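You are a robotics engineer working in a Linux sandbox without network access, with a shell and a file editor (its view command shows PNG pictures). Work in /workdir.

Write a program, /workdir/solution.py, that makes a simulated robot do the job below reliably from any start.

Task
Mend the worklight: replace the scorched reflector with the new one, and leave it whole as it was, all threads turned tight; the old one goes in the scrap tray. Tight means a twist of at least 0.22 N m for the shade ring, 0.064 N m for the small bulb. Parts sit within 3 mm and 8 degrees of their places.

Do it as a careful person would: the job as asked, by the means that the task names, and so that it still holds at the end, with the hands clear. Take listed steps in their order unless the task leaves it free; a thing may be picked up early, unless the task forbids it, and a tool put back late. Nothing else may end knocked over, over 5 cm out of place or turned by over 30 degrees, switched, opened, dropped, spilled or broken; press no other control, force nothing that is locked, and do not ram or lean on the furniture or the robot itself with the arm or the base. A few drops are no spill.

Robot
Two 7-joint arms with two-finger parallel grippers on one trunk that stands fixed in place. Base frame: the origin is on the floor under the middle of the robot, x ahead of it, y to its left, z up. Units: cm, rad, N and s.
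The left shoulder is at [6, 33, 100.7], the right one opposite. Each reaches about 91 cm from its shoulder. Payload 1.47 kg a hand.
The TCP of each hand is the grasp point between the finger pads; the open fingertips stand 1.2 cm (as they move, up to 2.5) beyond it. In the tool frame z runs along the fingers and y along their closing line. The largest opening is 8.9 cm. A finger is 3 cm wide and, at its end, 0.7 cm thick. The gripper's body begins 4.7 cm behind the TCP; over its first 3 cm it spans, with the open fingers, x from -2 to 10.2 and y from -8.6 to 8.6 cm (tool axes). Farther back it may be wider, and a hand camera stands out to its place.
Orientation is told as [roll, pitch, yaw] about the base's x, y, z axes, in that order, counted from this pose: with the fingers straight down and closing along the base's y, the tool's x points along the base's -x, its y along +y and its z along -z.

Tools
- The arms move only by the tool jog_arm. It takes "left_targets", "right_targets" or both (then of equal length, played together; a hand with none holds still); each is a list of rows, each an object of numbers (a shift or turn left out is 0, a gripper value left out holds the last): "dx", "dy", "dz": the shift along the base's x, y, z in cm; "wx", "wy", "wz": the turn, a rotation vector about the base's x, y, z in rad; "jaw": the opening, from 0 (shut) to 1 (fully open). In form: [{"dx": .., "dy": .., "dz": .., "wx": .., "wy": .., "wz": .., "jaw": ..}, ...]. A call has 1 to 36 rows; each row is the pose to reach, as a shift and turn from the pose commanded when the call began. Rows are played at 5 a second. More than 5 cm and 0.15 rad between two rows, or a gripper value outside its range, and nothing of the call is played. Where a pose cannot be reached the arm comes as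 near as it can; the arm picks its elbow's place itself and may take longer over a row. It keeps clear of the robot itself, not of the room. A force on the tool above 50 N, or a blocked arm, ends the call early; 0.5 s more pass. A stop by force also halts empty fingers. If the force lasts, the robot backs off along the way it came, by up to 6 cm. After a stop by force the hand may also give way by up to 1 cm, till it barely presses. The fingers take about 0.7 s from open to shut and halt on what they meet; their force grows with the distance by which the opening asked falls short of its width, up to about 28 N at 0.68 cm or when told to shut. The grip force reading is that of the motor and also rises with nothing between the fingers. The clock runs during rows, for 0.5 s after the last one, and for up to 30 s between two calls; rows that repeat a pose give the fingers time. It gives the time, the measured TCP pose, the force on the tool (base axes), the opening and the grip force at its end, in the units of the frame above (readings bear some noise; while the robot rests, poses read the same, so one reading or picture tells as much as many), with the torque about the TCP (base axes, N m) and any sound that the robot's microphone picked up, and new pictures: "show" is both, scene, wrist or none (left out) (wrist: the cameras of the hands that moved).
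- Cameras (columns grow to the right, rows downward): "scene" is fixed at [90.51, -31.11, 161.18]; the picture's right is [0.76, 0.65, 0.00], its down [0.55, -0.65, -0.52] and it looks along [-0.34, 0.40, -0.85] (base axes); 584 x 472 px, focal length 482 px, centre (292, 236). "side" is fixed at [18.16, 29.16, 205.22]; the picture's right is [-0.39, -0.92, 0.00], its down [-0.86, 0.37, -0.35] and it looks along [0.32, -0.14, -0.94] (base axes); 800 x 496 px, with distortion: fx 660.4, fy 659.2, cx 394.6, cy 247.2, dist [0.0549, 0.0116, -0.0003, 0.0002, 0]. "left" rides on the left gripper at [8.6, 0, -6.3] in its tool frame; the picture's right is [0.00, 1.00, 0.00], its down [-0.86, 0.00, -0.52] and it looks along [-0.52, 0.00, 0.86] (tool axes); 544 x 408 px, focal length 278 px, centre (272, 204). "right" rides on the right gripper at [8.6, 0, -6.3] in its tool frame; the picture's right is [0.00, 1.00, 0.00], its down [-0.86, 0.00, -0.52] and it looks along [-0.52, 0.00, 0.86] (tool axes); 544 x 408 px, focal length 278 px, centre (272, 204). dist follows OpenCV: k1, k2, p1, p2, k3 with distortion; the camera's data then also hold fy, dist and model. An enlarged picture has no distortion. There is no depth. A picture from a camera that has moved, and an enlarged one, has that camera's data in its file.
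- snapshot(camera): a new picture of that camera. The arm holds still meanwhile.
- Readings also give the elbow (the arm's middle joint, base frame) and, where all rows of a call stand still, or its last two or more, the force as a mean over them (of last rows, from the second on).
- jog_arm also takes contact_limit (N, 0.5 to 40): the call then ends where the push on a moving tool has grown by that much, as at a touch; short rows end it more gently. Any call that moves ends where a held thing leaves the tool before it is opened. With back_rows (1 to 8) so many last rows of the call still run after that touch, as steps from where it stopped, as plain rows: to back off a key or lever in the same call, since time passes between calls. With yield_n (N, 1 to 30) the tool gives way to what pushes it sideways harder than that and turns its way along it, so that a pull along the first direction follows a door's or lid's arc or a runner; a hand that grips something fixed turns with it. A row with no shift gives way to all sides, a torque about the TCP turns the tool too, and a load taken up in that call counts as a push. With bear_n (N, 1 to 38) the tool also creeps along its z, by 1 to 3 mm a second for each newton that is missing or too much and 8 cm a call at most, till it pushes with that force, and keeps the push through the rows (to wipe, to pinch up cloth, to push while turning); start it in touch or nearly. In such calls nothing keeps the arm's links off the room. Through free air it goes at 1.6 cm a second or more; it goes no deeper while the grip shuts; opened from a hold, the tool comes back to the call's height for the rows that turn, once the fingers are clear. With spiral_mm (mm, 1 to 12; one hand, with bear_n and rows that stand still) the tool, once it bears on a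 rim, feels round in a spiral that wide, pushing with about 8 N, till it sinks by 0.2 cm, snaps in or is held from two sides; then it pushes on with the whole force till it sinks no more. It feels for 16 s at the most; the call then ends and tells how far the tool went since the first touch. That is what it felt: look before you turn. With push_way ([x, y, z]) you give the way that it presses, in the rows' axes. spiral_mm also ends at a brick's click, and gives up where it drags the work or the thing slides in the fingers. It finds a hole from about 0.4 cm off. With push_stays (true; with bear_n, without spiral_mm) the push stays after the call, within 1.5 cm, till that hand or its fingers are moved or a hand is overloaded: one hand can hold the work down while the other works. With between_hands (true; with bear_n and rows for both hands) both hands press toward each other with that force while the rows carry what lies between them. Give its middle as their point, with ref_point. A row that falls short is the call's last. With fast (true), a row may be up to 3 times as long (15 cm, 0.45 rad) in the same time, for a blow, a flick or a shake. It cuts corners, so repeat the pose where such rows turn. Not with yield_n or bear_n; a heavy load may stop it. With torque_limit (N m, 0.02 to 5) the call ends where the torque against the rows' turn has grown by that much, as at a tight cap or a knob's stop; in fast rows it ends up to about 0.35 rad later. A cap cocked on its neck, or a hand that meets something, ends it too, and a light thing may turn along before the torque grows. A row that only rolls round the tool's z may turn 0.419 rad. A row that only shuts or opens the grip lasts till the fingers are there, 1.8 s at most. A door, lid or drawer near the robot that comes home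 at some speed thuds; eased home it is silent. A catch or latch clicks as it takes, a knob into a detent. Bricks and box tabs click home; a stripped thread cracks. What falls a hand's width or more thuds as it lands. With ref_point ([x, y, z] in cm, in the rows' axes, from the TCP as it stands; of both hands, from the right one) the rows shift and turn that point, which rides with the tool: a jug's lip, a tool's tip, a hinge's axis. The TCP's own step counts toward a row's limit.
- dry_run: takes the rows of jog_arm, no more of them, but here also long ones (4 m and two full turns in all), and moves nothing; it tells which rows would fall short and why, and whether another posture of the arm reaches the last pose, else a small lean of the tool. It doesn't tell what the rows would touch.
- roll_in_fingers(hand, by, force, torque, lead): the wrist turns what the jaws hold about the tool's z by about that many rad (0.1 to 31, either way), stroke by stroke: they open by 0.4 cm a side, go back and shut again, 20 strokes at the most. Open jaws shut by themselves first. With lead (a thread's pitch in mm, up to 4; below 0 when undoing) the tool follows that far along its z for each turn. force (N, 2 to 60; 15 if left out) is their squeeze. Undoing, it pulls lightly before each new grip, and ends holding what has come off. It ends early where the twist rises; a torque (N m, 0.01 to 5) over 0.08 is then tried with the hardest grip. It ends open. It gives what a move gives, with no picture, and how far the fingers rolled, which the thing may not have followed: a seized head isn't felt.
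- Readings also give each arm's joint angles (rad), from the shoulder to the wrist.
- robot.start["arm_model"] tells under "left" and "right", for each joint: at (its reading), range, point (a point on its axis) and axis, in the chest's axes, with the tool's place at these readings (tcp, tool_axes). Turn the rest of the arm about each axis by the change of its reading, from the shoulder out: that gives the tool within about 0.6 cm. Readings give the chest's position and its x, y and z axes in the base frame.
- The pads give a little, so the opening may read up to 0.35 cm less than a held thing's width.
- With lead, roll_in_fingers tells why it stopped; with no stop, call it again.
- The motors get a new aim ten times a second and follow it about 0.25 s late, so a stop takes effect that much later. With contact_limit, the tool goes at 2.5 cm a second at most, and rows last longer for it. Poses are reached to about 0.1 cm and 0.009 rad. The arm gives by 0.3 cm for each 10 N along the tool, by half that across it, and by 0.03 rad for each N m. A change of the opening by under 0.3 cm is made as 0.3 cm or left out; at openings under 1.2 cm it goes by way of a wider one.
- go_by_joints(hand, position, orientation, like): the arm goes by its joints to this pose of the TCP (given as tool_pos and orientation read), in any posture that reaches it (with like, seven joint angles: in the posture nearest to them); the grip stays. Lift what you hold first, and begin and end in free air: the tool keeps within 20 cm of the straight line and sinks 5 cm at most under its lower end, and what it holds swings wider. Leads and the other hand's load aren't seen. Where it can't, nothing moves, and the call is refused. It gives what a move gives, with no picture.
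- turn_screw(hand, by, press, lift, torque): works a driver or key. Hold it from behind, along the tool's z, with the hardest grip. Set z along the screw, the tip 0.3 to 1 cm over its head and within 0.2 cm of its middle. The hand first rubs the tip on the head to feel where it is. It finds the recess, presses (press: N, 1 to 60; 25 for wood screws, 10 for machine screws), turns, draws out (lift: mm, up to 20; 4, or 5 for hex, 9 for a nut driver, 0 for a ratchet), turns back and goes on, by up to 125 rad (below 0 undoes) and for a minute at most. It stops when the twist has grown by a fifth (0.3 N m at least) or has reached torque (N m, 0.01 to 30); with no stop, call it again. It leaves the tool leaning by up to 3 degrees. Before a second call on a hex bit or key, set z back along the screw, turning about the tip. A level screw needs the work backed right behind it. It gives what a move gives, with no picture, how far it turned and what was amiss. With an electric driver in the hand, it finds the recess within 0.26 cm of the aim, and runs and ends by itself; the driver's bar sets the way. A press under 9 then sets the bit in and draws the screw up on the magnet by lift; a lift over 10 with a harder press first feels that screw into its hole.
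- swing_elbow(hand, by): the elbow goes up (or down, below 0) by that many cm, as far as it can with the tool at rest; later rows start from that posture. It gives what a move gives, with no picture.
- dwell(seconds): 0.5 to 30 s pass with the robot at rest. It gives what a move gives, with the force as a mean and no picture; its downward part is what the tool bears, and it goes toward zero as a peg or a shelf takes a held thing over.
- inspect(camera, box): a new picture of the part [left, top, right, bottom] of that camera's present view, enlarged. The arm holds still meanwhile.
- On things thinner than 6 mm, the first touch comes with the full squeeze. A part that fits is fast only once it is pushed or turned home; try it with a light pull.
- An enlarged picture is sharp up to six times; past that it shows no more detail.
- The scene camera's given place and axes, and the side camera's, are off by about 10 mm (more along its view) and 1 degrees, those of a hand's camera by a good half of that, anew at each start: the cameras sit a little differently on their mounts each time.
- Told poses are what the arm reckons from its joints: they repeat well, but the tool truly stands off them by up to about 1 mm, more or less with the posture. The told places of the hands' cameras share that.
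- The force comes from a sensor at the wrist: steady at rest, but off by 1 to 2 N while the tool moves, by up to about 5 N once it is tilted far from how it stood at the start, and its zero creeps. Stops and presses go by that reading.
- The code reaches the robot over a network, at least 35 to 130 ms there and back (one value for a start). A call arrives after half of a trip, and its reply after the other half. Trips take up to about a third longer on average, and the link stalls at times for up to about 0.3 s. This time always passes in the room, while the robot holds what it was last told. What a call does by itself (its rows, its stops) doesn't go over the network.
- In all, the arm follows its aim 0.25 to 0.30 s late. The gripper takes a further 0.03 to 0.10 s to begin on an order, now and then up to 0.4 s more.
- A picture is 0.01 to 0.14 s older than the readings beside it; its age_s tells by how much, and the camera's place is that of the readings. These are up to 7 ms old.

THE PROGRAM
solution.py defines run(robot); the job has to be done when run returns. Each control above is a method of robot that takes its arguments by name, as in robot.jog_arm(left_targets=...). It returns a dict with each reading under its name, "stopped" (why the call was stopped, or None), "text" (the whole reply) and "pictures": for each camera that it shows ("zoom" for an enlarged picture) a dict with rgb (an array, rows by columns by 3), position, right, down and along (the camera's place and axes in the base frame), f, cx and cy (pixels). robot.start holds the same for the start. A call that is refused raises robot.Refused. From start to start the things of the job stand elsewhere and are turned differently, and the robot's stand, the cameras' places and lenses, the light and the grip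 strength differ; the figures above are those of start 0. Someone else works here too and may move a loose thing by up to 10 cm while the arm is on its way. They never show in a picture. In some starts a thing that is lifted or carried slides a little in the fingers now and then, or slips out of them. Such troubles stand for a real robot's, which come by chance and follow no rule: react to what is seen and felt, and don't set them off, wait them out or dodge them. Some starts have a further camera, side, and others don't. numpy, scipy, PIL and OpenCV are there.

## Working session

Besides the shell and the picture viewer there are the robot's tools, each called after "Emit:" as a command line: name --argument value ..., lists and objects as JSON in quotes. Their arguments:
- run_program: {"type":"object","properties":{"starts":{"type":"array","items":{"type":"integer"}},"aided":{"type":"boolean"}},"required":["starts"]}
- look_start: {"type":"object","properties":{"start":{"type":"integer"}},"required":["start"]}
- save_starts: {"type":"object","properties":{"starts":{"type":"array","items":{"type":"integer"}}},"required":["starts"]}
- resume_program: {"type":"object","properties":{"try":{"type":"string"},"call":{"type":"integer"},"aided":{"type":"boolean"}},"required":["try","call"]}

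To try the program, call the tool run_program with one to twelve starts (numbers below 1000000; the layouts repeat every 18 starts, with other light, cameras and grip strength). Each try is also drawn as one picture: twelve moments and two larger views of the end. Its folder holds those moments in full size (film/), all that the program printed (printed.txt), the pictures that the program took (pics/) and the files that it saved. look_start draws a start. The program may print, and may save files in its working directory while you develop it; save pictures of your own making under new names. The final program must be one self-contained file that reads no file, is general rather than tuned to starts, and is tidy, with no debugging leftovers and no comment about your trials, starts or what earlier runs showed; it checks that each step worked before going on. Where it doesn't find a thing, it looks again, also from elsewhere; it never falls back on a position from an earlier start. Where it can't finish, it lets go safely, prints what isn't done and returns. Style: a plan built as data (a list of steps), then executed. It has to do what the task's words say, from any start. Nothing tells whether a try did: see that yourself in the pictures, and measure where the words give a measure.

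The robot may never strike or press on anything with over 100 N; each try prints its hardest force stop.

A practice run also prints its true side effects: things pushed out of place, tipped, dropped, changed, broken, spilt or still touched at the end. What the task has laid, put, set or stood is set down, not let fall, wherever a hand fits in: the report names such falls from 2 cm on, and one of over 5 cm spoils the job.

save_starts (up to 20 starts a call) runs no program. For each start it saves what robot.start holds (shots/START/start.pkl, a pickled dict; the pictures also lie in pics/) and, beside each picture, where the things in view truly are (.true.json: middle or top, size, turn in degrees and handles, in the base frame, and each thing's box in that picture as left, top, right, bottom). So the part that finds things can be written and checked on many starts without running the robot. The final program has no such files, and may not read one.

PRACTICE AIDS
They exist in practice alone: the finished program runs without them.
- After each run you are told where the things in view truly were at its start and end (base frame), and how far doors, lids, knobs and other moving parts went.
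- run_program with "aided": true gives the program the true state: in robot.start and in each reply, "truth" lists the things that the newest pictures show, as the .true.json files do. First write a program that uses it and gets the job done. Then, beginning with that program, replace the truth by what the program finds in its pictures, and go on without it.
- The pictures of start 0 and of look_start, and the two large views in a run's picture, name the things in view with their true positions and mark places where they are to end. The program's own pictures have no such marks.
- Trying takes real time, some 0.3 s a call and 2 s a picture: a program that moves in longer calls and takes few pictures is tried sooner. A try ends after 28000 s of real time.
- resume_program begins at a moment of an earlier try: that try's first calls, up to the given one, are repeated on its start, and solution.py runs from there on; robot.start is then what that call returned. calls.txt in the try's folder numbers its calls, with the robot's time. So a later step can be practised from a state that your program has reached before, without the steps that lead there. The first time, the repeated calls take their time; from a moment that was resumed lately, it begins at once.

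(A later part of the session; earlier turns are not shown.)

```bash
cd /workdir && cat src/d_fit.py src/e_parts.py
```

```text
# ---------------------------------------------------------------- round things and their edges

@dataclass
class Shape:
    """A round part: its section as polygons of (radius, height), and the circles that show as edges.

    A circle is (radius, height, contrast): 1 if it is lighter inside, -1 if darker, else 0. The flank
    is the profile of a smooth side, whose silhouette shows as well. A picture shows the part where its
    edges agree with the outline by at least the likeness. Its tone is 1 if it is lighter than any table,
    and -1 if darker. If it can lie on its side, it does so at the given tilt and height of its foot.
    """
    pieces: list
    circles: list
    likeness: float
    tone: int = 0
    flank: list = None
    on_side: tuple = None

    CELL = 0.05

    @cached_property
    def section(self):
        return [corner for piece in self.pieces for corner in piece]

    @cached_property
    def radius(self):
        return max(r for r, _ in self.section)

    @cached_property
    def height(self):
        return max(z for _, z in self.section)

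    @cached_property
    def rests(self):
        """The ways in which it can rest on a table: the height of its foot, and its axis."""
        if not self.on_side:
            return [(0.0, UP)]
        tilt, height = self.on_side
        return [(0.0, UP)] + [(height, np.sin(tilt) * heading(angle) + np.cos(tilt) * UP)
                              for angle in np.linspace(0, 2 * np.pi, 24, endpoint=False)]

    @cached_property
    def solid(self):
        cells = np.zeros((int(self.height / self.CELL) + 4, int(self.radius / self.CELL) + 4), np.uint8)
        for piece in self.pieces:
            cv2.fillPoly(cells, [np.rint(np.array(piece) / self.CELL).astype(np.int32) + (0, 1)], 1)
        return cells


@dataclass(eq=False)
class Thing:
    name: str
    shape: Shape
    foot: np.ndarray = field(default_factory=lambda: np.zeros(3))
    axis: np.ndarray = field(default_factory=UP.copy)

    def at(self, height):
        return self.foot + height * self.axis

    @property
    def middle(self):
        return self.at(self.shape.height / 2)

    @property
    def lying(self):
        return self.axis[2] < 0.7

    @property
    def frame(self):
        return turn(turn_between(UP, self.axis))

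    def hull(self, lowest=0.0):
        """Points round the thing, from the given height up."""
        return self.circles((r, z) for r, z in self.shape.section if z >= lowest)

    def circles(self, corners):
        return np.concatenate([self.at(z) + r * SPOKES @ self.frame.T for r, z in corners])

    def has_its_tone(self, view):
        """Whether the view is as much lighter or darker here, against the table round it, as this thing is."""
        within = self.circles(np.mean(piece, 0) for piece in self.shape.pieces)
        around = at_height(self.middle, self.foot[2]) + (self.shape.radius + 2) * SPOKES
        tone, ground = (np.median(sample(view.tones, view.project(points)[None])) for points in (within, around))
        return self.shape.tone == 0 or self.shape.tone * (tone - ground) > 0.1

    def hides(self, points, eye):
        """Which of the points are hidden from the eye by this thing."""
        if not len(points):
            return np.zeros(0, bool)
        rays = points[:, None] + np.arange(0.3, 14, 0.08)[:, None] * unit(eye - points)[:, None]
        local = (rays - self.foot) @ self.frame
        cells = np.stack([np.hypot(local[..., 0], local[..., 1]), local[..., 2] + Shape.CELL], -1) / Shape.CELL
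        return sample(self.shape.solid, np.rint(cells)).any(1)

    def silhouette(self, eye):
        """Points where the flank turns away from the eye, and its normals there."""
        corners = np.array(self.shape.flank)
        lengths = np.concatenate([[0], np.cumsum(np.linalg.norm(np.diff(corners, axis=0), axis=1))])
        curve, steps = interpolate.PchipInterpolator(lengths, corners), np.arange(0, lengths[-1], 0.004)
        (r, z), (dr, dz) = curve(steps).T, unit(curve(steps, 1)).T
        sight = (eye - self.foot) @ self.frame
        cos = (r + dr / np.maximum(dz, 1e-3) * (sight[2] - z)) / max(np.hypot(*sight[:2]), 1e-3)
        angle = np.arccos(np.clip(cos, -1, 1))
        travelled = np.cumsum(np.hypot(0.004, r * np.gradient(angle)))
        keep = (np.abs(cos) < 1) & (np.diff(travelled // 0.25, prepend=-1) > 0)
        r, z, dr, dz = (np.tile(values[keep], 2)[:, None] for values in (r, z, dr, dz))
        angle = bearing(sight) + np.concatenate([angle[keep], -angle[keep]])
        outward = np.stack([np.cos(angle), np.sin(angle)], -1) @ self.frame[:, :2].T
        return self.foot + r * outward + z * self.axis, dz * outward - dr * self.axis

    def outline(self, view, blockers=()):
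        """The edges that the view should show of this thing: points, normals in the picture, contrasts."""
        pieces = []
        for r, z, contrast in self.shape.circles:
            angles = np.linspace(0, 2 * np.pi, int(30 + 12 * r), endpoint=False)
            points = self.at(z) + r * np.stack([np.cos(angles), np.sin(angles)], -1) @ self.frame[:, :2].T
            pixels = view.project(points)
            normals = unit(np.roll(pixels, 1, 0) - np.roll(pixels, -1, 0))[:, ::-1] * (1, -1)
            normals *= np.sign(np.sum(normals * (pixels - pixels.mean(0))))
            pieces.append((points, normals, np.full(len(points), contrast)))
        if self.shape.flank:
            points, normals = self.silhouette(view.eye)
            pieces.append((points, unit(normals @ view.axes[:2].T), np.zeros(len(points))))
        points, normals, contrasts = map(np.concatenate, zip(*pieces))
        keep = np.ones(len(points), bool)
        for other in (self, *blockers):
            keep &= ~other.hides(points, view.eye)
        return points[keep], normals[keep], contrasts[keep]


def search(view, things, shifts, blur, blockers=()):
    """How well the outline of the things agrees with the picture's edges, for each shift of them."""
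    outlines = [thing.outline(view, [other for other in (*things, *blockers) if other is not thing]) for thing in things]
    points, normals, contrasts = map(np.concatenate, zip(*outlines))
    lines = view.lines(max(round(4 * blur * view.scale(things[0].middle)), 3) / 4)
    nx, ny = normals.T
    share = 0.5 * np.abs(contrasts)
    wanted = np.stack([(nx * nx - ny * ny) * (1 - share), 2 * nx * ny * (1 - share),
                       -nx * contrasts * share, -ny * contrasts * share], -1)
    scores = []
    for some in np.array_split(shifts, len(shifts) // 2000 + 1):
        moved = points + some[:, None]
        seen = view.shows(moved)
        agreement = (sample(lines, view.project(moved)) * wanted).sum(-1) * seen
        scores.append(agreement.sum(1) / np.maximum(seen.sum(1), 0.7 * len(points)))
    return np.concatenate(scores)


def level_shifts(span, step):
    steps = np.arange(-span, span + step / 2, step)
    return np.array([(x, y, 0.0) for x in steps for y in steps if np.hypot(x, y) <= span + step / 2])


class Match:
    """The edges of a picture that lie nearest to a thing's outline."""

    def __init__(self, view, thing, reach, blockers):
        self.view, self.thing, self.scale = view, thing, view.scale(thing.at(thing.shape.height))
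        points, normals, contrasts = thing.outline(view, blockers)
        seen = view.shows(points)
        points, self.normals, contrasts = points[seen], normals[seen], contrasts[seen, None]
        self.local = (points - thing.foot) @ thing.frame
        self.pixels, self.strength = view.project(points), np.zeros(len(points))
        if len(points):
            self.find_edges(max(reach * self.scale, 2.0), contrasts)

    def find_edges(self, reach, contrasts):
        grain = np.sqrt(self.view.focal / 278)
        offsets = np.arange(-np.ceil(2 * reach) - 2, np.ceil(2 * reach) + 3) / 2
        across = self.pixels[:, None] + offsets[:, None] * self.normals[:, None]
        along = self.normals[:, None, ::-1] * (grain, -grain)
        profiles = np.mean([sample(self.view.tones, across + k * along) for k in (-1.5, 0, 1.5)], 0)
        slopes = (profiles[:, :-2] - profiles[:, 2:]) * grain
        steep = np.where(contrasts == 0, np.sqrt((slopes ** 2).mean(-1)), np.maximum(contrasts * slopes.mean(-1), 0))
        before, here, after = steep[:, :-2], steep[:, 1:-1], steep[:, 2:]
        strength = here ** 2 / (here ** 2 + 0.04 ** 2) * ((here > before) & (here >= after))
        best = (strength * np.exp(-(offsets[2:-2] / reach) ** 2)).argmax(1)
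        before, here, after, self.strength = (a[np.arange(len(a)), best] for a in (before, here, after, strength))
        fine = np.clip((after - before) / np.maximum(2 * here - before - after, 1e-6) / 4, -0.25, 0.25)
        self.pixels = self.pixels + (offsets[2:-2][best] + fine)[:, None] * self.normals

    def misses(self):
        """How far the outline lies from those edges, in pixels."""
        points = self.thing.foot + self.local @ self.thing.frame.T
        return ((self.view.project(points) - self.pixels) * self.normals).sum(-1)


def fit_edges(sightings, apply, spreads, reaches):
    """Adjust some values until outlines and edges agree; gives the share of each outline that was found.

    A sighting is (view, thing, blockers); apply(values) moves things or cameras; spreads tell how far
    each value is likely to be from zero.
    """
    spreads = np.array(spreads, float)
    values = np.zeros(len(spreads))

    def misses(at):
        apply(at * spreads)
        return np.concatenate([match.misses() for match in matches])

    for reach in reaches:
        matches = [Match(view, thing, reach, blockers) for view, thing, blockers in sightings]
        strength = np.concatenate([match.strength for match in matches])
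        noise = np.concatenate([np.full(len(match.strength), 0.5 + 0.03 * match.scale) for match in matches])
        width = np.concatenate([np.full(len(match.strength), max(reach * match.scale, 1.5)) for match in matches])
        here = misses(values)
        slopes = np.stack([(misses(values + 1e-3 * e) - here) / 1e-3 for e in np.eye(len(values))], -1)
        step = np.zeros(len(values))
        for tightness in (1.0, 0.7, 0.5, 0.35, 0.35):
            weights = strength / noise ** 2 / (1 + ((here + slopes @ step) / (tightness * width)) ** 2) ** 2 / 4
            step = -np.linalg.solve(slopes.T @ (weights[:, None] * slopes) + np.eye(len(values)),
                                    slopes.T @ (weights * here) + values)
        values += step
        apply(values * spreads)
    return [float(np.sum(m.strength * (np.abs(m.misses()) < 0.6 + 0.04 * m.scale)) / max(len(m.strength), 30))
            for m in matches]


def shifter(things, axes):
    """For fit_edges: moves the things together along these directions."""
    homes = [thing.foot.copy() for thing in things]

    def apply(values):
        for thing, home in zip(things, homes):
            thing.foot = home + values @ np.array(axes, float)
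    return apply


def sightings_of(views, things, blockers=()):
    return [(view, thing, [other for other in (*things, *blockers) if other is not thing])
            for view in views for thing in things]


def tilter(thing, frame, pivot):
    """For fit_edges: shifts a thing along the three axes of a frame, and tilts it about the first two."""
    foot, axis = thing.foot.copy(), thing.axis.copy()

    def apply(values):
        tilt = turn(frame[:, :2] @ values[3:])
        thing.foot, thing.axis = pivot + tilt @ (foot - pivot) + frame @ values[:3], tilt @ axis
    return apply


def locate(views, things, span, blockers=()):
    """Shift things that stand together to where the pictures show them; tells whether they were found."""
    shifts = level_shifts(span, 0.2)
    scores = search(views[0], things, shifts, 0.13, blockers)
    if scores.max() < min(thing.shape.likeness for thing in things):
        return False
    shifter(things, np.eye(3))(shifts[scores.argmax()])
    refine(views, things, blockers)
    return True


def refine(views, things, blockers=()):
    """Slide things over the table, and swivel a lying one, until they fit the pictures."""
    sightings, first = sightings_of(views, things, blockers), things[0]
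    if first.lying:
        move = tilter(first, np.roll(np.eye(3), 1, 1), first.at(0.6 * first.shape.height))
        fit_edges(sightings, move, [0.01, 0.3, 0.3, 0.15, 0.001], [0.45, 0.3, 0.2, 0.12])
    else:
        fit_edges(sightings, shifter(things, np.eye(3)[:2]), [0.3, 0.3], [0.3, 0.2, 0.12])


def fit_held(views, thing, reaches):
    """Fit the place and the tilt of a thing between the fingers; gives the share of its outline that was found."""
    rot = views[0].tool_rot
    move = tilter(thing, rot, views[0].tool_pos + rot[:, 2])
    return min(fit_edges(sightings_of(views, [thing]), move, [0.3, 0.15, 0.3, 0.05, 0.06], reaches))


def find_held(view, thing):
    """Find a thing that may have slid or tipped between the fingers; tells whether it is there."""
    rot = view.tool_rot
    move = tilter(thing, rot, view.tool_pos + rot[:, 2])
    slides = np.array([(x, y, z) for x in np.arange(-1.6, 1.7, 0.2) for y in (-0.2, 0, 0.2)
                       for z in np.arange(-0.9, 3.1, 0.3)])
    guesses = []
    for sway in (-0.12, 0, 0.12):
        for tip in np.arange(-0.4, 0.41, 0.1):
            move(np.array([0, 0, 0, sway, tip]))
            scores = search(view, [thing], slides @ rot.T, 0.15)
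            guesses.append((scores.max() - 0.25 * np.hypot(sway, tip), [*slides[scores.argmax()], sway, tip]))
    fits = []
    for handicap, guess in [(0.0, np.zeros(5))] + [(0.05, guess) for _, guess in sorted(guesses)[-7:]]:
        move(np.array(guess))
        fits.append((fit_held([view], thing, [0.35, 0.25, 0.2, 0.12]) - handicap, thing.foot, thing.axis))
    support, thing.foot, thing.axis = max(fits, key=lambda fit: fit[0])
    return support > 0.33


# ---------------------------------------------------------------- the worklight

def box(inner, outer, low, high):
    return [(inner, low), (outer, low), (outer, high), (inner, high)]


STAND = Shape([box(0, 6, 0, 1.2), box(0, 0.6, 1.2, 7), box(0, 2.4, 7, 8.4), box(1.45, 1.95, 8.4, 10.55)],
              [(2.0, 10.45, 1), (1.45, 10.52, -1)], likeness=0.42)
REFLECTOR = Shape([[(2.06, 0), (3.3, 0), (6.85, 1.5), (6.85, 3), (6.75, 3), (6.75, 1.55), (3.3, 0.15), (2.06, 0.15)]],
                  [(6.84, 3, 1), (2.06, 0.18, 0)], likeness=0.45)
RING = Shape([box(2.02, 2.87, 0, 1.1), box(2.02, 2.4, 1.1, 1.9)],
             [(2.94, 0.04, -1), (2.83, 1.1, 0), (2.43, 1.81, 0), (2.33, 1.92, 0), (2.02, 1.92, 0), (2.01, 0.12, 1)],
             likeness=0.47, tone=-1)
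BULB_FLANK = [(1.32, 0.5), (1.32, 1.2), (1.34, 2.0), (1.5, 2.69), (1.81, 3.49), (2.09, 4.31), (2.23, 5.1), (2.14, 6.0),
              (1.65, 6.85), (0.88, 7.32), (0, 7.4)]
BULB = Shape([[(0, 0), *((max(r - 0.12, 0), z - 0.05) for r, z in BULB_FLANK)]],
             [(1.32, 0.5, 1), (1.34, 2.27, 1)], likeness=0.42, tone=1, flank=BULB_FLANK, on_side=(1.4, 1.28))
GUARD = Shape([box(2.55, 2.66, 0, 1.15), box(2.55, 2.66, 3.6, 4.85), box(0, 0.9, 6.95, 7.25)],
              [(0.92, 7.29, 1), (2.71, 4.85, 1), (2.55, 4.85, -1), (2.68, 3.57, 0), (2.71, 1.19, 1), (2.55, 1.19, -1),
               (2.66, -0.1, 0)], likeness=0.27, on_side=(1.57, 2.68))
TRAY_SIZE = np.array([19.0, 20.0, 3.5])
TRAY_FLOOR = 0.4


@dataclass
class Hold:
    """How a part lies in a hand: its foot and its axis, in the hand's own axes."""
    arm: Arm
    foot: np.ndarray
    axis: np.ndarray

    @property
    def depth(self):
        """How far the foot of the upright part is below the TCP."""
        return -self.foot @ self.axis

    @property
    def lean(self):
        """The angle between the hand and the part; below zero, the camera is toward the part's foot."""
        return float(np.arctan2(self.axis[0], -self.axis[2]))

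    @property
    def can_stand(self):
        """Whether the hand stays clear of the table when it stands the part on it."""
        return -0.95 < self.lean < 1.3

    def pose(self, foot, yaw, axis=UP):
        """The pose of the hand that has the part at this place, turned by yaw from the way that the part leans."""
        rot = turn(turn_between(UP, axis)) @ tool_rotation(yaw + bearing(axis)) @ turn(turn_between(self.axis, -UP))
        return foot - rot @ self.foot, rot


@dataclass
class Thread:
    """Pitch in mm; the squeeze for running it; the twists that are snug and tight; push and step to tighten."""
    pitch: float
    squeeze: float
    snug: float
    tight: float
    push: float
    step: float


@dataclass(eq=False)
class Part(Thing):
    """Seat and entry are heights of its foot above the table: when home, and when just put on.

    It is held across its width, with the TCP at the grip height above its foot and aside from its axis.
    """
    seat: float = 0.0
    entry: float = 0.0
    grip: float = 0.0
    aside: float = 0.0
    width: float = 0.0
    opening: float = 0.0
    thread: Thread = None
    place: str = "lamp"
    hold: Hold = None
    yaw: float = None
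    not_at: list = field(default_factory=list)

    @property
    def leans(self):
        """The angles to its axis at which a hand may take it, the better ones first."""
        if self.lying:
            return -0.8, 1.0, 1.2, 0.8, -1.45, 1.45, -1.15, -1.85, 1.85
        if self.aside:
            return 0, 0.15, 0.3, 0.45
        return (0,) if self.place == "lamp" else (0, 0.2, -0.2, 0.4, -0.4, 0.6)

    @property
    def hover(self):
        """A height for the TCP at which the fingers are clear of it and the camera sees it well."""
        return self.hull()[:, 2].max() + (5.3 if self.aside else 4.3)

    def hold_for(self, arm, lean=0.0, side=1, lying=False):
        """The hold that a hand gets which leans about its closing line."""
        tip, rot = fingertip(self.width), turn([0, lean, 0])
        if lying:
            return Hold(arm, rot.T @ [0, 0, self.grip - 0.3] + [0, 0, tip - 1.1], rot.T @ -UP)
        dip = tip * np.cos(lean) + 1.5 * abs(np.sin(lean)) - tip
        return Hold(arm, rot.T @ [0, side * self.aside, self.grip + dip], rot.T @ -UP)

    def follow_hand(self):
        arm = self.hold.arm
        self.foot, self.axis = arm.pos + arm.rot @ self.hold.foot, arm.rot @ self.hold.axis

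    def note_hold(self, arm):
        self.hold = Hold(arm, (self.foot - arm.pos) @ arm.rot, self.axis @ arm.rot)
```

```bash
cd /workdir && cat src/f_bench.py src/g_scene.py
```

```text
# ---------------------------------------------------------------- the bench

CELL = 0.5
GRID = np.stack(np.meshgrid(np.arange(25, 100, CELL), np.arange(-75, 75, CELL), indexing="ij"), -1)


def grid_at(z):
    return np.dstack([GRID, np.full(GRID.shape[:2], z)])


def cells_of(points):
    index = np.rint((points[..., :2] - GRID[0, 0]) / CELL).astype(int)
    return tuple(np.moveaxis(np.clip(index, 0, np.array(GRID.shape[:2]) - 1), -1, 0))


def distances_from(point):
    return np.linalg.norm(GRID - point[:2], axis=-1)


def clearance(cells):
    """How far each of these cells lies from the nearest other one."""
    return ndimage.distance_transform_edt(cells) * CELL


def plan_view(view, z):
    """The picture as it falls on a level plane: its colours there, and where it shows any."""
    points = grid_at(z)
    return sample(cv2.GaussianBlur(view.rgb, (0, 0), 1.0), view.project(points)) + 4, view.shows(points)


def is_green(colours):
    return (colours[..., 1] - colours[..., 0]) > 0.04 * colours.sum(-1)


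def is_red(colours):
    return colours @ (1, -2, 1) > 0.2 * colours.sum(-1)


def is_table(colours):
    return (colours[..., 0] > 1.085 * colours[..., 1]) & ~is_red(colours)


def colour_cast(view):
    """The tint of the palest things in a wide view."""
    colours = view.rgb.reshape(-1, 3) + 4
    colours = colours[colours.min(1) > np.percentile(colours.min(1), 75) - 1]
    colours = colours[colours.max(1) < max(254, np.percentile(colours.max(1), 10) + 1)]
    return np.median(colours / colours.mean(1, keepdims=True), 0)


def agreement(views, z):
    """How alike neighbouring views of one hand look round each cell of a level plane: 1 where a surface lies in it."""
    def detail(view):
        colours, seen = plan_view(view, z)
        tones = cv2.GaussianBlur(np.log(colours.mean(-1) + 10), (0, 0), 0.7)
        return np.tanh(25 * np.gradient(tones, axis=1)), seen

    details, best = [detail(view) for view in views], np.zeros(GRID.shape[:2])
    for k in range(len(views) - 1):
        if views[k].arm is views[k + 1].arm:
            (a, seen_a), (b, seen_b) = details[k:k + 2]
            ab, aa, bb = (cv2.GaussianBlur(pair * seen_a * seen_b, (0, 0), 4) for pair in (a * b, a * a, b * b))
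            best = np.maximum(best, seen_a * seen_b * 2 * ab / (aa + bb + 0.04))
    return best


def table_height(views):
    return float(max(np.arange(60, 88, 1.0), key=lambda z: np.sum(agreement(views, z) ** 3)))


def raised_surfaces(views, table, known):
    """The cells, other than the known ones, over which the views show a broad surface well above the table."""
    raised = np.any([agreement(views, z) > 0.62 for z in table + np.arange(5, 20, 0.5)], 0)
    patches, _ = ndimage.label(raised & ~known)
    broad = (np.bincount(patches.ravel())[patches] * CELL ** 2 > 50) & (patches > 0)
    return ndimage.binary_dilation(broad, iterations=4)


def find_green_base(views, table, shade):
    """Where the lamp's green base stands, roughly, or None. A shade of the given radius hides part of it."""
    plans = [plan_view(view, table + 1.2) for view in views]
    green = np.any([is_green(colours) & seen for colours, seen in plans], 0)
    if not green.any():
        return None
    places = grid_at(table)[clearance(~green) < STAND.radius]
    cells = places[:, None] + level_shifts(STAND.radius - 0.5, 0.75)
    scores = np.zeros(len(places))
    for view, (colours, seen) in zip(views, plans):
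        growth = (view.eye[2] - table - 1.2) / (view.eye[2] - table - 10.5)
        middles = view.eye + growth * (places - view.eye)
        in_sight = np.linalg.norm((cells - middles[:, None])[..., :2], axis=-1) > growth * shade
        scores += ((np.where(is_green(colours), 1.0, -0.7) * seen)[cells_of(cells)] * in_sight).mean(1)
    return places[scores.argmax()] if scores.max() > 0.1 else None


@dataclass
class Tray:
    foot: np.ndarray
    yaw: float

    def corners(self, height=0.0):
        signs = np.array([(1, 1, 0), (-1, 1, 0), (-1, -1, 0), (1, -1, 0)])
        return self.foot + height * UP + (signs * TRAY_SIZE / 2) @ turn(self.yaw * UP).T

    def covers(self, margin):
        local = (grid_at(0) - self.foot) @ turn(self.yaw * UP)
        return (np.abs(local[..., :2]) < TRAY_SIZE[:2] / 2 + margin).all(-1)


def find_tray(views, table, blockers=()):
    """The red tray, or None."""
    votes = np.zeros(GRID.shape[:2], np.float32)
    for view in views:
        colours, seen = plan_view(view, table + 2.5)
        seen &= ~shadow(view, blockers, table + 2.5)
        steepness = (view.eye[2] - table) / np.linalg.norm(grid_at(table) - view.eye, axis=-1)
        votes += np.where(is_red(colours), 1.0, -1.0) * seen * steepness ** 6
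    votes = np.tanh(4 * votes)
    best = (-np.inf, None)
    offsets = np.dstack([*np.mgrid[-36:37, -36:37] * CELL, np.zeros((73, 73))])
    for yaw in np.arange(-np.pi / 4, np.pi / 4, 0.06):
        beyond = (np.abs(offsets @ turn(yaw * UP))[..., :2] - TRAY_SIZE[:2] / 2).max(-1)
        pattern = np.select([beyond < -2.5, beyond < 0.3, beyond < 2.5], [0.3, 1.0, -1.0])
        scores = cv2.filter2D(votes, -1, pattern / np.abs(pattern).sum(), borderType=cv2.BORDER_CONSTANT)
        if scores.max() > best[0]:
            best = (scores.max(), Tray(at_height(GRID.reshape(-1, 2)[scores.argmax()], table), yaw))
    return best[1] if best[0] > 0.45 else None


def shadow(view, things, z, margin=0.5):
    """The cells of a level plane that these things hide from the view."""
    hidden = np.zeros(GRID.shape[:2], bool)
    for thing in things:
        for r, height in thing.shape.section:
            point = thing.at(height)
            growth = (view.eye[2] - z) / max(view.eye[2] - point[2], 1.0)
            hidden |= distances_from(view.eye + growth * (point - view.eye)) < growth * r + margin
    return hidden


class Bench:
    """The table top: its height, where it is bare, and where other people's things are."""

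    def __init__(self, views, height, things, tray):
        self.height = height
        nearest, colours = np.full(GRID.shape[:2], np.inf), np.full((*GRID.shape[:2], 3), 4.0)
        for view in views:
            plan, seen = plan_view(view, height)
            distance = np.where(seen & ~shadow(view, things, height), distances_from(view.eye), np.inf)
            better = distance < nearest
            colours[better], nearest[better] = plan[better] / colour_cast(view), distance[better]
        beside = np.min([distances_from(thing.foot) - thing.shape.radius for thing in things], 0)
        self.bare = is_table(colours) | tray.covers(2.5) | (beside < 1.5)
        self.bare |= ~ndimage.binary_opening(~self.bare, np.ones((2, 2)))
        solid = ndimage.binary_erosion(self.bare, np.ones((5, 1)))
        front = int(np.median(solid.argmax(0)[solid.any(0)]))
        self.bare &= ~raised_surfaces(views, height, tray.covers(4.0) | (beside < 5))
        self.clutter = ~self.bare & (beside > np.where(nearest < np.inf, 2.5, 7))
        self.clutter[:front + 8] = self.bare[:front] = self.bare[:, [0, -1]] = False
        tones = np.log(colours + 10)
        specks = np.abs(tones - ndimage.median_filter(tones, (7, 7, 1))).max(-1) * (beside > 2.5) * ~tray.covers(2.5)
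        self.litter = ndimage.maximum_filter(ndimage.gaussian_filter(specks, 1.0), 15)
        self.gloom = np.maximum(60 - colours.mean(-1), 0)

    def resting_places(self, radius, things, tray):
        """Bare places where a part of this radius can stand, and how littered, dark or cramped each of them is."""
        to_edge = clearance(self.bare) - radius
        to_things = clearance((self.tops(things, tray, 0.0) <= self.height) & ~tray.covers(0.0)) - radius
        flaws = 100 * self.litter + 0.3 * self.gloom
        flaws += 4 * np.maximum(4 - to_edge, 0) + 1.5 * np.maximum(8.5 - to_edge, 0)
        flaws += 3 * np.maximum(5 - to_things, 0) + 0.8 * np.maximum(9.5 - to_things, 0)
        good = (to_edge > 1.5) & (to_things > 1.3)
        good[1::2] = good[:, 1::2] = False
        return grid_at(self.height)[good], flaws[good]

    def tops(self, things, tray, margin, clutter_height=25.0):
        """How high the things stand above each cell, with a margin round them."""
        near_clutter = clearance(~self.clutter) < 2.5 * margin
        tray_walls = tray.covers(margin + 0.7) & ~tray.covers(-1.3)
        tops = self.height + np.maximum(clutter_height * near_clutter, TRAY_SIZE[2] * tray_walls)
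        for thing in things:
            for r, z in thing.shape.section:
                point = thing.at(z)
                top = point[2] + r * np.hypot(*thing.axis[:2])
                tops = np.maximum(tops, top * (distances_from(point) < r + margin))
        return tops


def hand_underside(opening):
    """Points on the lower side of the hand, in its own axes."""
    half = opening / 2
    fingers = [(fingertip(opening), 1.5, -1.5, half + 0.8), (0.0, 1.5, -1.5, half + 1.5), (-1.8, 1.6, -1.6, half + 3.0),
               (-3.0, 1.6, -1.6, half + 4.2)]
    body = [(-4.7, 2.2, -2.2, 4.6), (-7.0, 3.2, -3.2, 5.4), (-10.0, 4.0, -4.0, 5.4), (-8.0, -2.0, -5.3, 2.2)]
    camera = [(-4.7, 10.2, 6.6, 1.8), (-7.0, 7.0, 2.0, 1.0)]
    return np.array([(x, y, z) for z, front, back, wide in fingers + body + camera
                     for x in np.linspace(back, front, 5) for y in np.linspace(-wide, wide, 9)])


def hand_fits(tops, table, pos, rot, opening):
    points = pos + hand_underside(opening) @ rot.T
    below = tops[cells_of(points)]
    return bool(np.all(points[:, 2] > below + np.where(below > table, 0.5, 0.15 * np.linalg.norm(points - pos, axis=1) - 0.8)))


# ---------------------------------------------------------------- what is where

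class Scene:
    """The things of the job, as far as pictures and touches have shown them."""

    def __init__(self):
        lip = dict(seat=8.4, entry=8.4, grip=3.9, aside=6.65, width=0.5, opening=2.2)
        self.stand = Thing("worklight", STAND)
        self.old = Part("scorched reflector", REFLECTOR, **lip)
        self.new = Part("new reflector", REFLECTOR, **lip, place="unknown")
        self.ring = Part("shade ring", RING, seat=8.6, entry=9.45, grip=2.3, width=5.7, opening=7.0,
                         thread=Thread(pitch=2.5, squeeze=20, snug=0.13, tight=0.36, push=10, step=0.05))
        self.bulb = Part("small bulb", BULB, seat=8.6, entry=9.6, grip=5.4, width=4.4, opening=6.2,
                         thread=Thread(pitch=3.6, squeeze=15, snug=0.05, tight=0.16, push=5, step=0.025))
        self.guard = Part("wire guard", GUARD, seat=9.75, entry=9.9, grip=4.6, width=5.35, opening=7.0)
        self.parts = [self.old, self.new, self.ring, self.bulb, self.guard]
        self.tray = self.bench = None

    @property
    def table(self):
        return float(self.stand.foot[2])

    def lamp(self):
        return [self.stand, *(part for part in self.parts if part.place == "lamp")]

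    def things(self, but=()):
        """All that stands in a known place."""
        placed = [part for part in self.parts if part.place not in ("hand", "unknown")]
        return [thing for thing in (self.stand, *placed) if thing not in but]

    def group(self, thing):
        """The thing, with all that is fixed to it."""
        return self.lamp() if thing in self.lamp() else [thing]

    def blockers(self, things):
        """What may hide these things from a camera."""
        others = [part for part in self.parts if part.place == "hand"] + self.things()
        return [other for other in others if other not in things and level_gap(other.foot, things[0].foot) < 18]

    def set_lamp(self, foot):
        self.stand.foot = foot
        for part in self.lamp()[1:]:
            part.foot, part.axis = foot + part.seat * UP, UP

    def locate(self, views, thing, span):
        group = self.group(thing)
        return locate(views, group, span, self.blockers(group))

    def fit_mount(self, arm, views, height_doubt):
        """Work out from views of the lamp where it stands, and how the camera truly sits on the hand."""
        things, home, seen = [self.old, self.guard], self.stand.foot, []
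        shifts = np.concatenate([level_shifts(3.0, 0.25) + rise * UP for rise in np.arange(-3.6, 3.7, 0.6)])
        for view in views:
            self.set_lamp(home)
            scores = search(view, things, shifts, 0.18)
            shifter(things, np.eye(3))(shifts[scores.argmax()])
            fit_edges(sightings_of([view], things), shifter(things, np.eye(3)), [0.5] * 3, [0.4, 0.25, 0.15])
            seen.append(self.old.foot - self.old.seat * UP - home)
        doubts = np.array([2.0, 2.0, height_doubt, 0.8, 0.8, 0.8])
        effects = np.vstack([np.hstack([np.eye(3), -view.tool_rot]) for view in views])
        first = np.linalg.solve(effects.T @ effects + np.diag((0.2 / doubts) ** 2), effects.T @ np.concatenate(seen))
        mount = arm.mount.copy()

        def apply(values):
            self.set_lamp(home + first[:3] + values[:3])
            arm.mount = mount + np.concatenate([first[3:] + values[3:6], values[6:]])

        apply(np.zeros(9))
        spreads = [*np.minimum(doubts, 0.5), 0.012, 0.012, 0.012]
        if np.mean(fit_edges(sightings_of(views, things, [self.bulb]), apply, spreads, [0.3, 0.2, 0.12, 0.1])) < 0.4:
            arm.mount = mount
            self.set_lamp(home)
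            raise Trouble(f"the {arm.hand} camera does not make out the lamp")

    def fit_height(self, view, part):
        """How far up its thread a part on the lamp stands."""
        others = [thing for thing in self.lamp() if thing is not part]
        locate([view], others, 0.6, [part])
        part.foot, part.axis = self.stand.foot + part.seat * UP, UP
        shifts = np.arange(-0.1, 2.3, 0.1)[:, None] * UP
        part.foot = part.foot + shifts[search(view, [part], shifts, 0.1, others).argmax()]
        fit_edges(sightings_of([view], [part], others), shifter([part], np.eye(3)), [0.02, 0.02, 0.2], [0.2, 0.12])
        return part.foot[2] - self.table - part.seat

    def spot_on_lamp(self, view, part):
        """Look whether a part has dropped onto the socket; tells whether it has."""
        self.fit_height(view, part)
        if search(view, [part], np.zeros((1, 3)), 0.13, self.lamp())[0] > 1.1 * part.shape.likeness:
            part.place = "lamp"
        return part.place == "lamp"

    def guesses(self, view, part):
        """The places and ways of resting, one for each patch of the table, that fit the view best."""
        tile = np.array([(x, y, 0) for x in np.arange(-3, 3.1, 0.25) for y in np.arange(-3, 3.1, 0.25)])
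        middles = grid_at(self.table)[::12, ::12].reshape(-1, 3)
        near = middles[view.shows(middles) & (np.linalg.norm(middles - view.eye, axis=1) < 60)]
        ruled_out = shadow(view, self.things(), self.table + 2, margin=1.0)
        if self.bench:
            ruled_out |= clearance(~self.bench.bare) > 3
        for middle, (height, axis) in product(near, part.shape.rests):
            guess = Thing(part.name, part.shape, middle + height * UP, axis)
            scores = search(view, [guess], tile, 0.16)
            guess.foot = guess.foot + tile[scores.argmax()]
            if not ruled_out[cells_of(guess.middle)] and guess.has_its_tone(view):
                yield scores.max(), guess, view

    def hunt(self, views, part):
        """Look for a part all over the table, standing or lying; tells whether it was found."""
        guesses = sorted((entry for view in views for entry in self.guesses(view, part)), key=lambda entry: entry[0])
        best = 0.85 * part.shape.likeness
        for _, guess, view in guesses[-16:]:
            if self.tray and self.tray.covers(-1.0)[cells_of(guess.foot)]:
                guess.foot = guess.foot + TRAY_FLOOR * UP
            refine([view], [guess])
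            misses = sum(level_gap(guess.foot, place) < 2 for place in part.not_at)
            score = search(view, [guess], np.zeros((1, 3)), 0.16)[0] * 0.85 ** misses
            if score > best:
                best, part.foot, part.axis, part.place = score, guess.foot, guess.axis, "table"
        return part.place == "table"
```

```bash
cd /workdir && sed -n 1,260p src/h_job.py
```

```text
# ---------------------------------------------------------------- the work

class Job:
    SURVEY = [(53, 13), (53, 36), (53, 59)], [(46, 6), (46, 29), (46, 52)], [(58, 18), (58, 41), (58, 62)]
    CAMERA_LEAN = 0.54

    def __init__(self, robot):
        link = Link(robot)
        self.arms = [Arm(link, hand) for hand in ("left", "right")]
        self.scene = Scene()
        self.overviews, self.rounds = [], 0

    # -- getting about

    def safe_height(self, part=None):
        """A height for the TCP at which the fingers, and what they hold, pass over the things of the job."""
        top = max(thing.hull()[:, 2].max() for thing in self.scene.things())
        return top + 1.3 + max(fingertip(0), part.hold.depth if part else 0)

    def load_of(self, arm):
        return next((part for part in self.scene.parts if part.place == "hand" and part.hold.arm is arm), None)

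    def rest(self, arm):
        spot = np.array([56.0, 55.0 * arm.side, 101.0])
        if np.linalg.norm(arm.pos - spot) > 3:
            arm.travel(spot, tool_rotation(arm.yaw_at(spot, np.pi)), 98.0)
        if arm.twisted:
            arm.untwist()

    def make_room_for(self, arm):
        for other in self.arms:
            if other is not arm or arm.twisted:
                self.rest(other)

    def yaw_for(self, hold, part, foot, rise, tops, yaws=(), axis=UP):
        """A turn of the hand at which it reaches this place and keeps clear of all else, or None."""
        arm = hold.arm
        if level_gap(foot, arm.shoulder) > arm.span + arm.hand_length:
            return None
        if axis[2] > 0.7:
            yaws = [*yaws, *(arm.yaw_at(foot, np.pi + sign * 0.2 * k) for k in range(13) for sign in (1, -1))]
        for yaw in yaws:
            pos, rot = hold.pose(foot, yaw, axis)
            reached = min(arm.spare_reach(pos, rot), arm.spare_reach(pos + rise * UP, rot)) > 0.4
            if reached and hand_fits(tops, self.scene.table, pos, rot, part.opening):
                return yaw
        return None

    def obstacles(self, but):
        """Height maps of all but these things, with ever smaller margins and ever lower guesses for the clutter."""
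        scene = self.scene
        for margin, clutter_height in ((1.2, 25), (0.8, 25), (0.4, 25), (0.4, 8), (0.4, 3), (0.4, 0)):
            yield scene.bench.tops(scene.things(but), scene.tray, margin, clutter_height)

    def choose_place(self, hold, part, goal):
        """Where the part's foot is to go at this goal, and the turn of the hand that gets it there; or None."""
        scene, rise, but = self.scene, 4.5, [part]
        if not hold.can_stand:
            return self.choose_bed(hold, part) if goal == "table" else None
        if goal == "lamp":
            places, but = [scene.stand.foot + part.entry * UP], [part, *scene.lamp()]
        elif goal == "tray":
            places = scene.tray.foot + TRAY_FLOOR * UP + sorted(level_shifts(1.5, 0.75), key=np.linalg.norm)
        else:
            places, rise = self.resting_places(part), 9.0
        for tops, place in product(self.obstacles(but), places):
            yaw = self.yaw_for(hold, part, place, rise, tops)
            if yaw is not None:
                return place, yaw
        return None

    def choose_bed(self, hold, part):
        """Foot, turn of the hand and axis for laying a part down so that a new grip can stand it up; or None."""
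        places, next_hold = self.resting_places(part)[:200], part.hold_for(hold.arm, -0.8, lying=True)
        for tops, place, (height, axis) in product(self.obstacles([part]), places, part.shape.rests[1::2]):
            foot = at_height(place - axis * part.shape.height / 2, place[2] + height)
            if self.yaw_for(next_hold, part, foot, 6.0, tops, [0.0], axis) is not None:
                yaw = self.yaw_for(hold, part, foot, 6.0, tops, [0.0, np.pi], axis)
                if yaw is not None:
                    return foot, yaw, axis
        return None

    def resting_places(self, part):
        """Places on the table for this part, the best first."""
        scene = self.scene
        places, flaws = scene.bench.resting_places(part.shape.radius, scene.things([part]), scene.tray)
        return places[np.argsort(flaws + 0.25 * np.linalg.norm(places - scene.stand.foot, axis=1))]

    # -- finding the way round the bench

    def survey(self):
        """Look over the table from high up and find the lamp."""
        scene, spots = self.scene, self.SURVEY[self.rounds % len(self.SURVEY)]
        self.rounds += 1
        self.overviews = []
        for arm in self.arms:
            self.make_room_for(arm)
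            for x, y in spots:
                spot = np.array([x, y * arm.side, 114.0])
                arm.travel(spot, tool_rotation(np.pi, self.CAMERA_LEAN), 102.0, FULL_OPENING)
                self.overviews.append(arm.look())
            self.rest(arm)
        foot = find_green_base(self.overviews, table_height(self.overviews), REFLECTOR.radius)
        if foot is None:
            raise Trouble("the lamp is not to be seen")
        scene.set_lamp(foot)
        self.arms.sort(key=lambda arm: level_gap(arm.shoulder, foot))

    def circle_lamp(self, arm):
        """Three close views of the lamp, with the wrist rolled differently."""
        top, views = self.scene.guard.at(GUARD.height), []
        self.make_room_for(arm)
        for roll in (1.0, 3.1, 5.2):
            for lean in np.arange(0, 0.9, 0.1):
                rot = tool_rotation(arm.yaw_at(top, roll), lean, arm.outward(top))
                if arm.spare_reach(top - 5.0 * rot[:, 2], rot) > 0.4:
                    break
            arm.travel(top - 5.0 * rot[:, 2], rot, top[2] + 4.0)
            views.append(arm.look())
        return views

    def calibrate(self):
        """Find how the cameras sit on the hands, and by a touch on the guard how high the table is."""
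        scene, (near, far) = self.scene, self.arms
        far_views = self.circle_lamp(far)
        scene.fit_mount(far, far_views, 2.0)
        near_views = self.circle_lamp(near)
        scene.fit_mount(near, near_views, 1.0)
        top = self.touch_top(near, margin=2.2)
        scene.set_lamp(at_height(scene.stand.foot, top - GUARD.height - scene.guard.seat))
        scene.fit_mount(far, far_views, 0.01)
        scene.fit_mount(near, near_views, 0.01)
        near.move(near.pos + 2.5 * UP)

    def touch_top(self, arm, margin):
        """Put the shut fingers lightly on the guard's cap; gives its height."""
        top = self.scene.guard.at(GUARD.height)
        pos = top + (fingertip(0) + margin) * UP
        arm.move(pos, tool_rotation(arm.yaw_at(top, np.pi)), jaw=0, within=0.15)
        if not arm.feel(-2 * margin * UP, limit=2, step=0.12):
            arm.move(pos)
            raise Trouble("the guard's cap was not felt")
        return arm.pos[2] - fingertip(0)

    def map_bench(self):
        scene = self.scene
        if scene.new.place == "unknown":
            scene.hunt(self.overviews, scene.new)
        scene.tray = find_tray(self.overviews, scene.table, scene.things())
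        if scene.tray is None or scene.new.place == "unknown":
            foot = scene.stand.foot
            self.survey()
            scene.set_lamp(foot)
            raise Trouble("the tray or the new reflector is not to be seen")
        scene.bench = Bench(self.overviews, scene.table, scene.things(), scene.tray)

    def look_down_on(self, place, arm=None, roll=np.pi):
        """A view from well above a place."""
        arm = arm or min(self.arms, key=lambda arm: level_gap(arm.shoulder, place))
        self.make_room_for(arm)
        yaw = arm.yaw_at(place, roll)
        rot = tool_rotation(yaw, self.CAMERA_LEAN, yaw + np.pi)
        pos = at_height(place, self.scene.table + 24) + 1.0 * heading(yaw)
        arm.travel(arm.drawn_in(pos, rot), rot, pos[2], jaw=None if self.load_of(arm) else FULL_OPENING)
        return arm.look()

    def find(self, part):
        """Look for a part that is not where it should be, first near there and then all about."""
        scene, last = self.scene, part.foot
        if level_gap(last, scene.stand.foot) < 7 and scene.spot_on_lamp(self.look_down_on(scene.stand.foot), part):
            return
        part.foot = last
        for shift in ((0, 0), (0, 14), (0, -14), (-8, 30), (-8, -30)):
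            if scene.hunt([self.look_down_on(last + [*shift, 0])], part):
                aside = 6 * np.sign(part.foot[1] - scene.stand.foot[1])
                if scene.locate([self.look_down_on(part.middle + [-3, aside, 0])], part, 0.8):
                    return
                part.not_at.append(part.foot)
                part.foot, part.place = last, "unknown"
        raise Trouble(f"the {part.name} is not to be seen")

    def find_lamp(self):
        scene = self.scene
        view = self.look_down_on(scene.stand.foot)
        if not scene.locate([view], scene.stand, 12.0):
            raise Trouble("the lamp is not to be seen")

    def find_tray(self):
        scene = self.scene
        for shift in (0, 12, -12):
            tray = find_tray([self.look_down_on(scene.tray.foot + [0, shift, 0])], scene.table, scene.things())
            if tray:
                scene.tray = tray
                return
        raise Trouble("the tray is not to be seen")

    # -- taking

    def choose_grip(self, part, goal):
        """A hold and a turn of the hand that get at the part and at its goal, as upright as may be; or None."""
        yaws = [] if part.yaw is None else [part.yaw]
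        if part.lying:
            yaws = [half + sway for sway in (0.0, 0.25, -0.25) for half in (0.0, np.pi)]
        sides = (1, -1) if part.aside else (1,)
        for tops, lean, arm, side in product(self.obstacles(self.scene.group(part)), part.leans, self.arms, sides):
            hold = part.hold_for(arm, lean, side, part.lying)
            yaw = self.yaw_for(hold, part, part.foot, 4.5, tops, yaws, part.axis)
            if yaw is not None and self.choose_place(hold, part, goal):
                return hold, yaw
        return None

    def sight(self, arm, part, leeway=np.inf):
        """Make sure that the part is still in its place, and set that place right."""
        before = part.foot
        found = self.scene.locate([arm.look()], part, 3.0)
        if found and level_gap(before, part.foot) < leeway:
            return
        if part.place != "lamp":
            part.place = "unknown"
            if not found:
                part.not_at.append(before)
        elif not found:
            arm.rise(self.safe_height())
            self.find_lamp()
        raise Trouble(f"the {part.name} is no longer where it was")

    def take(self, part, goal):
        grip = self.choose_grip(part, goal)
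        if grip is None:
            raise Trouble(f"no hand gets at the {part.name}")
        hold, yaw = grip
        arm = hold.arm
        self.make_room_for(arm)
        pos, rot = hold.pose(part.foot, yaw, part.axis)
        arm.travel(arm.drawn_in(at_height(pos, part.hover), rot), rot, self.safe_height(), part.opening, within=0.15)
        self.sight(arm, part, leeway=1.2)
        pos, rot = hold.pose(part.foot, yaw, part.axis)
        arm.move(at_height(pos, arm.pos[2]), rot, within=0.1)
        if arm.sweep(pos, rot, 1.0, contact_limit=4)["stopped"]:
            self.sight(arm, part, leeway=0.5)
            raise Trouble(f"the fingers met something on the way to the {part.name}")
        self.sight(arm, part, leeway=0.5)
        arm.move(*hold.pose(part.foot, yaw, part.axis), within=0.08)
        self.close_on(arm, part)
        if part.place == "lamp":
            self.release_from_lamp(arm, part)
            height = self.safe_height(part)
        else:
            self.scene.locate([arm.look()], part, 0.6)
            part.note_hold(arm)
            part.place, height = "hand", arm.pos[2] + 3.0
        part.yaw, part.not_at = None, []
        arm.rise(max(height, arm.pos[2] + 2.0), step=0.8)
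        self.check_hold(part)

    def close_on(self, arm, part):
        arm.set_jaw(part.width + 0.6, part.width + 0.3, part.width, 0, 0, 0)
        if not self.grips(arm, part):
            raise Trouble(f"the fingers did not get hold of the {part.name}")
```

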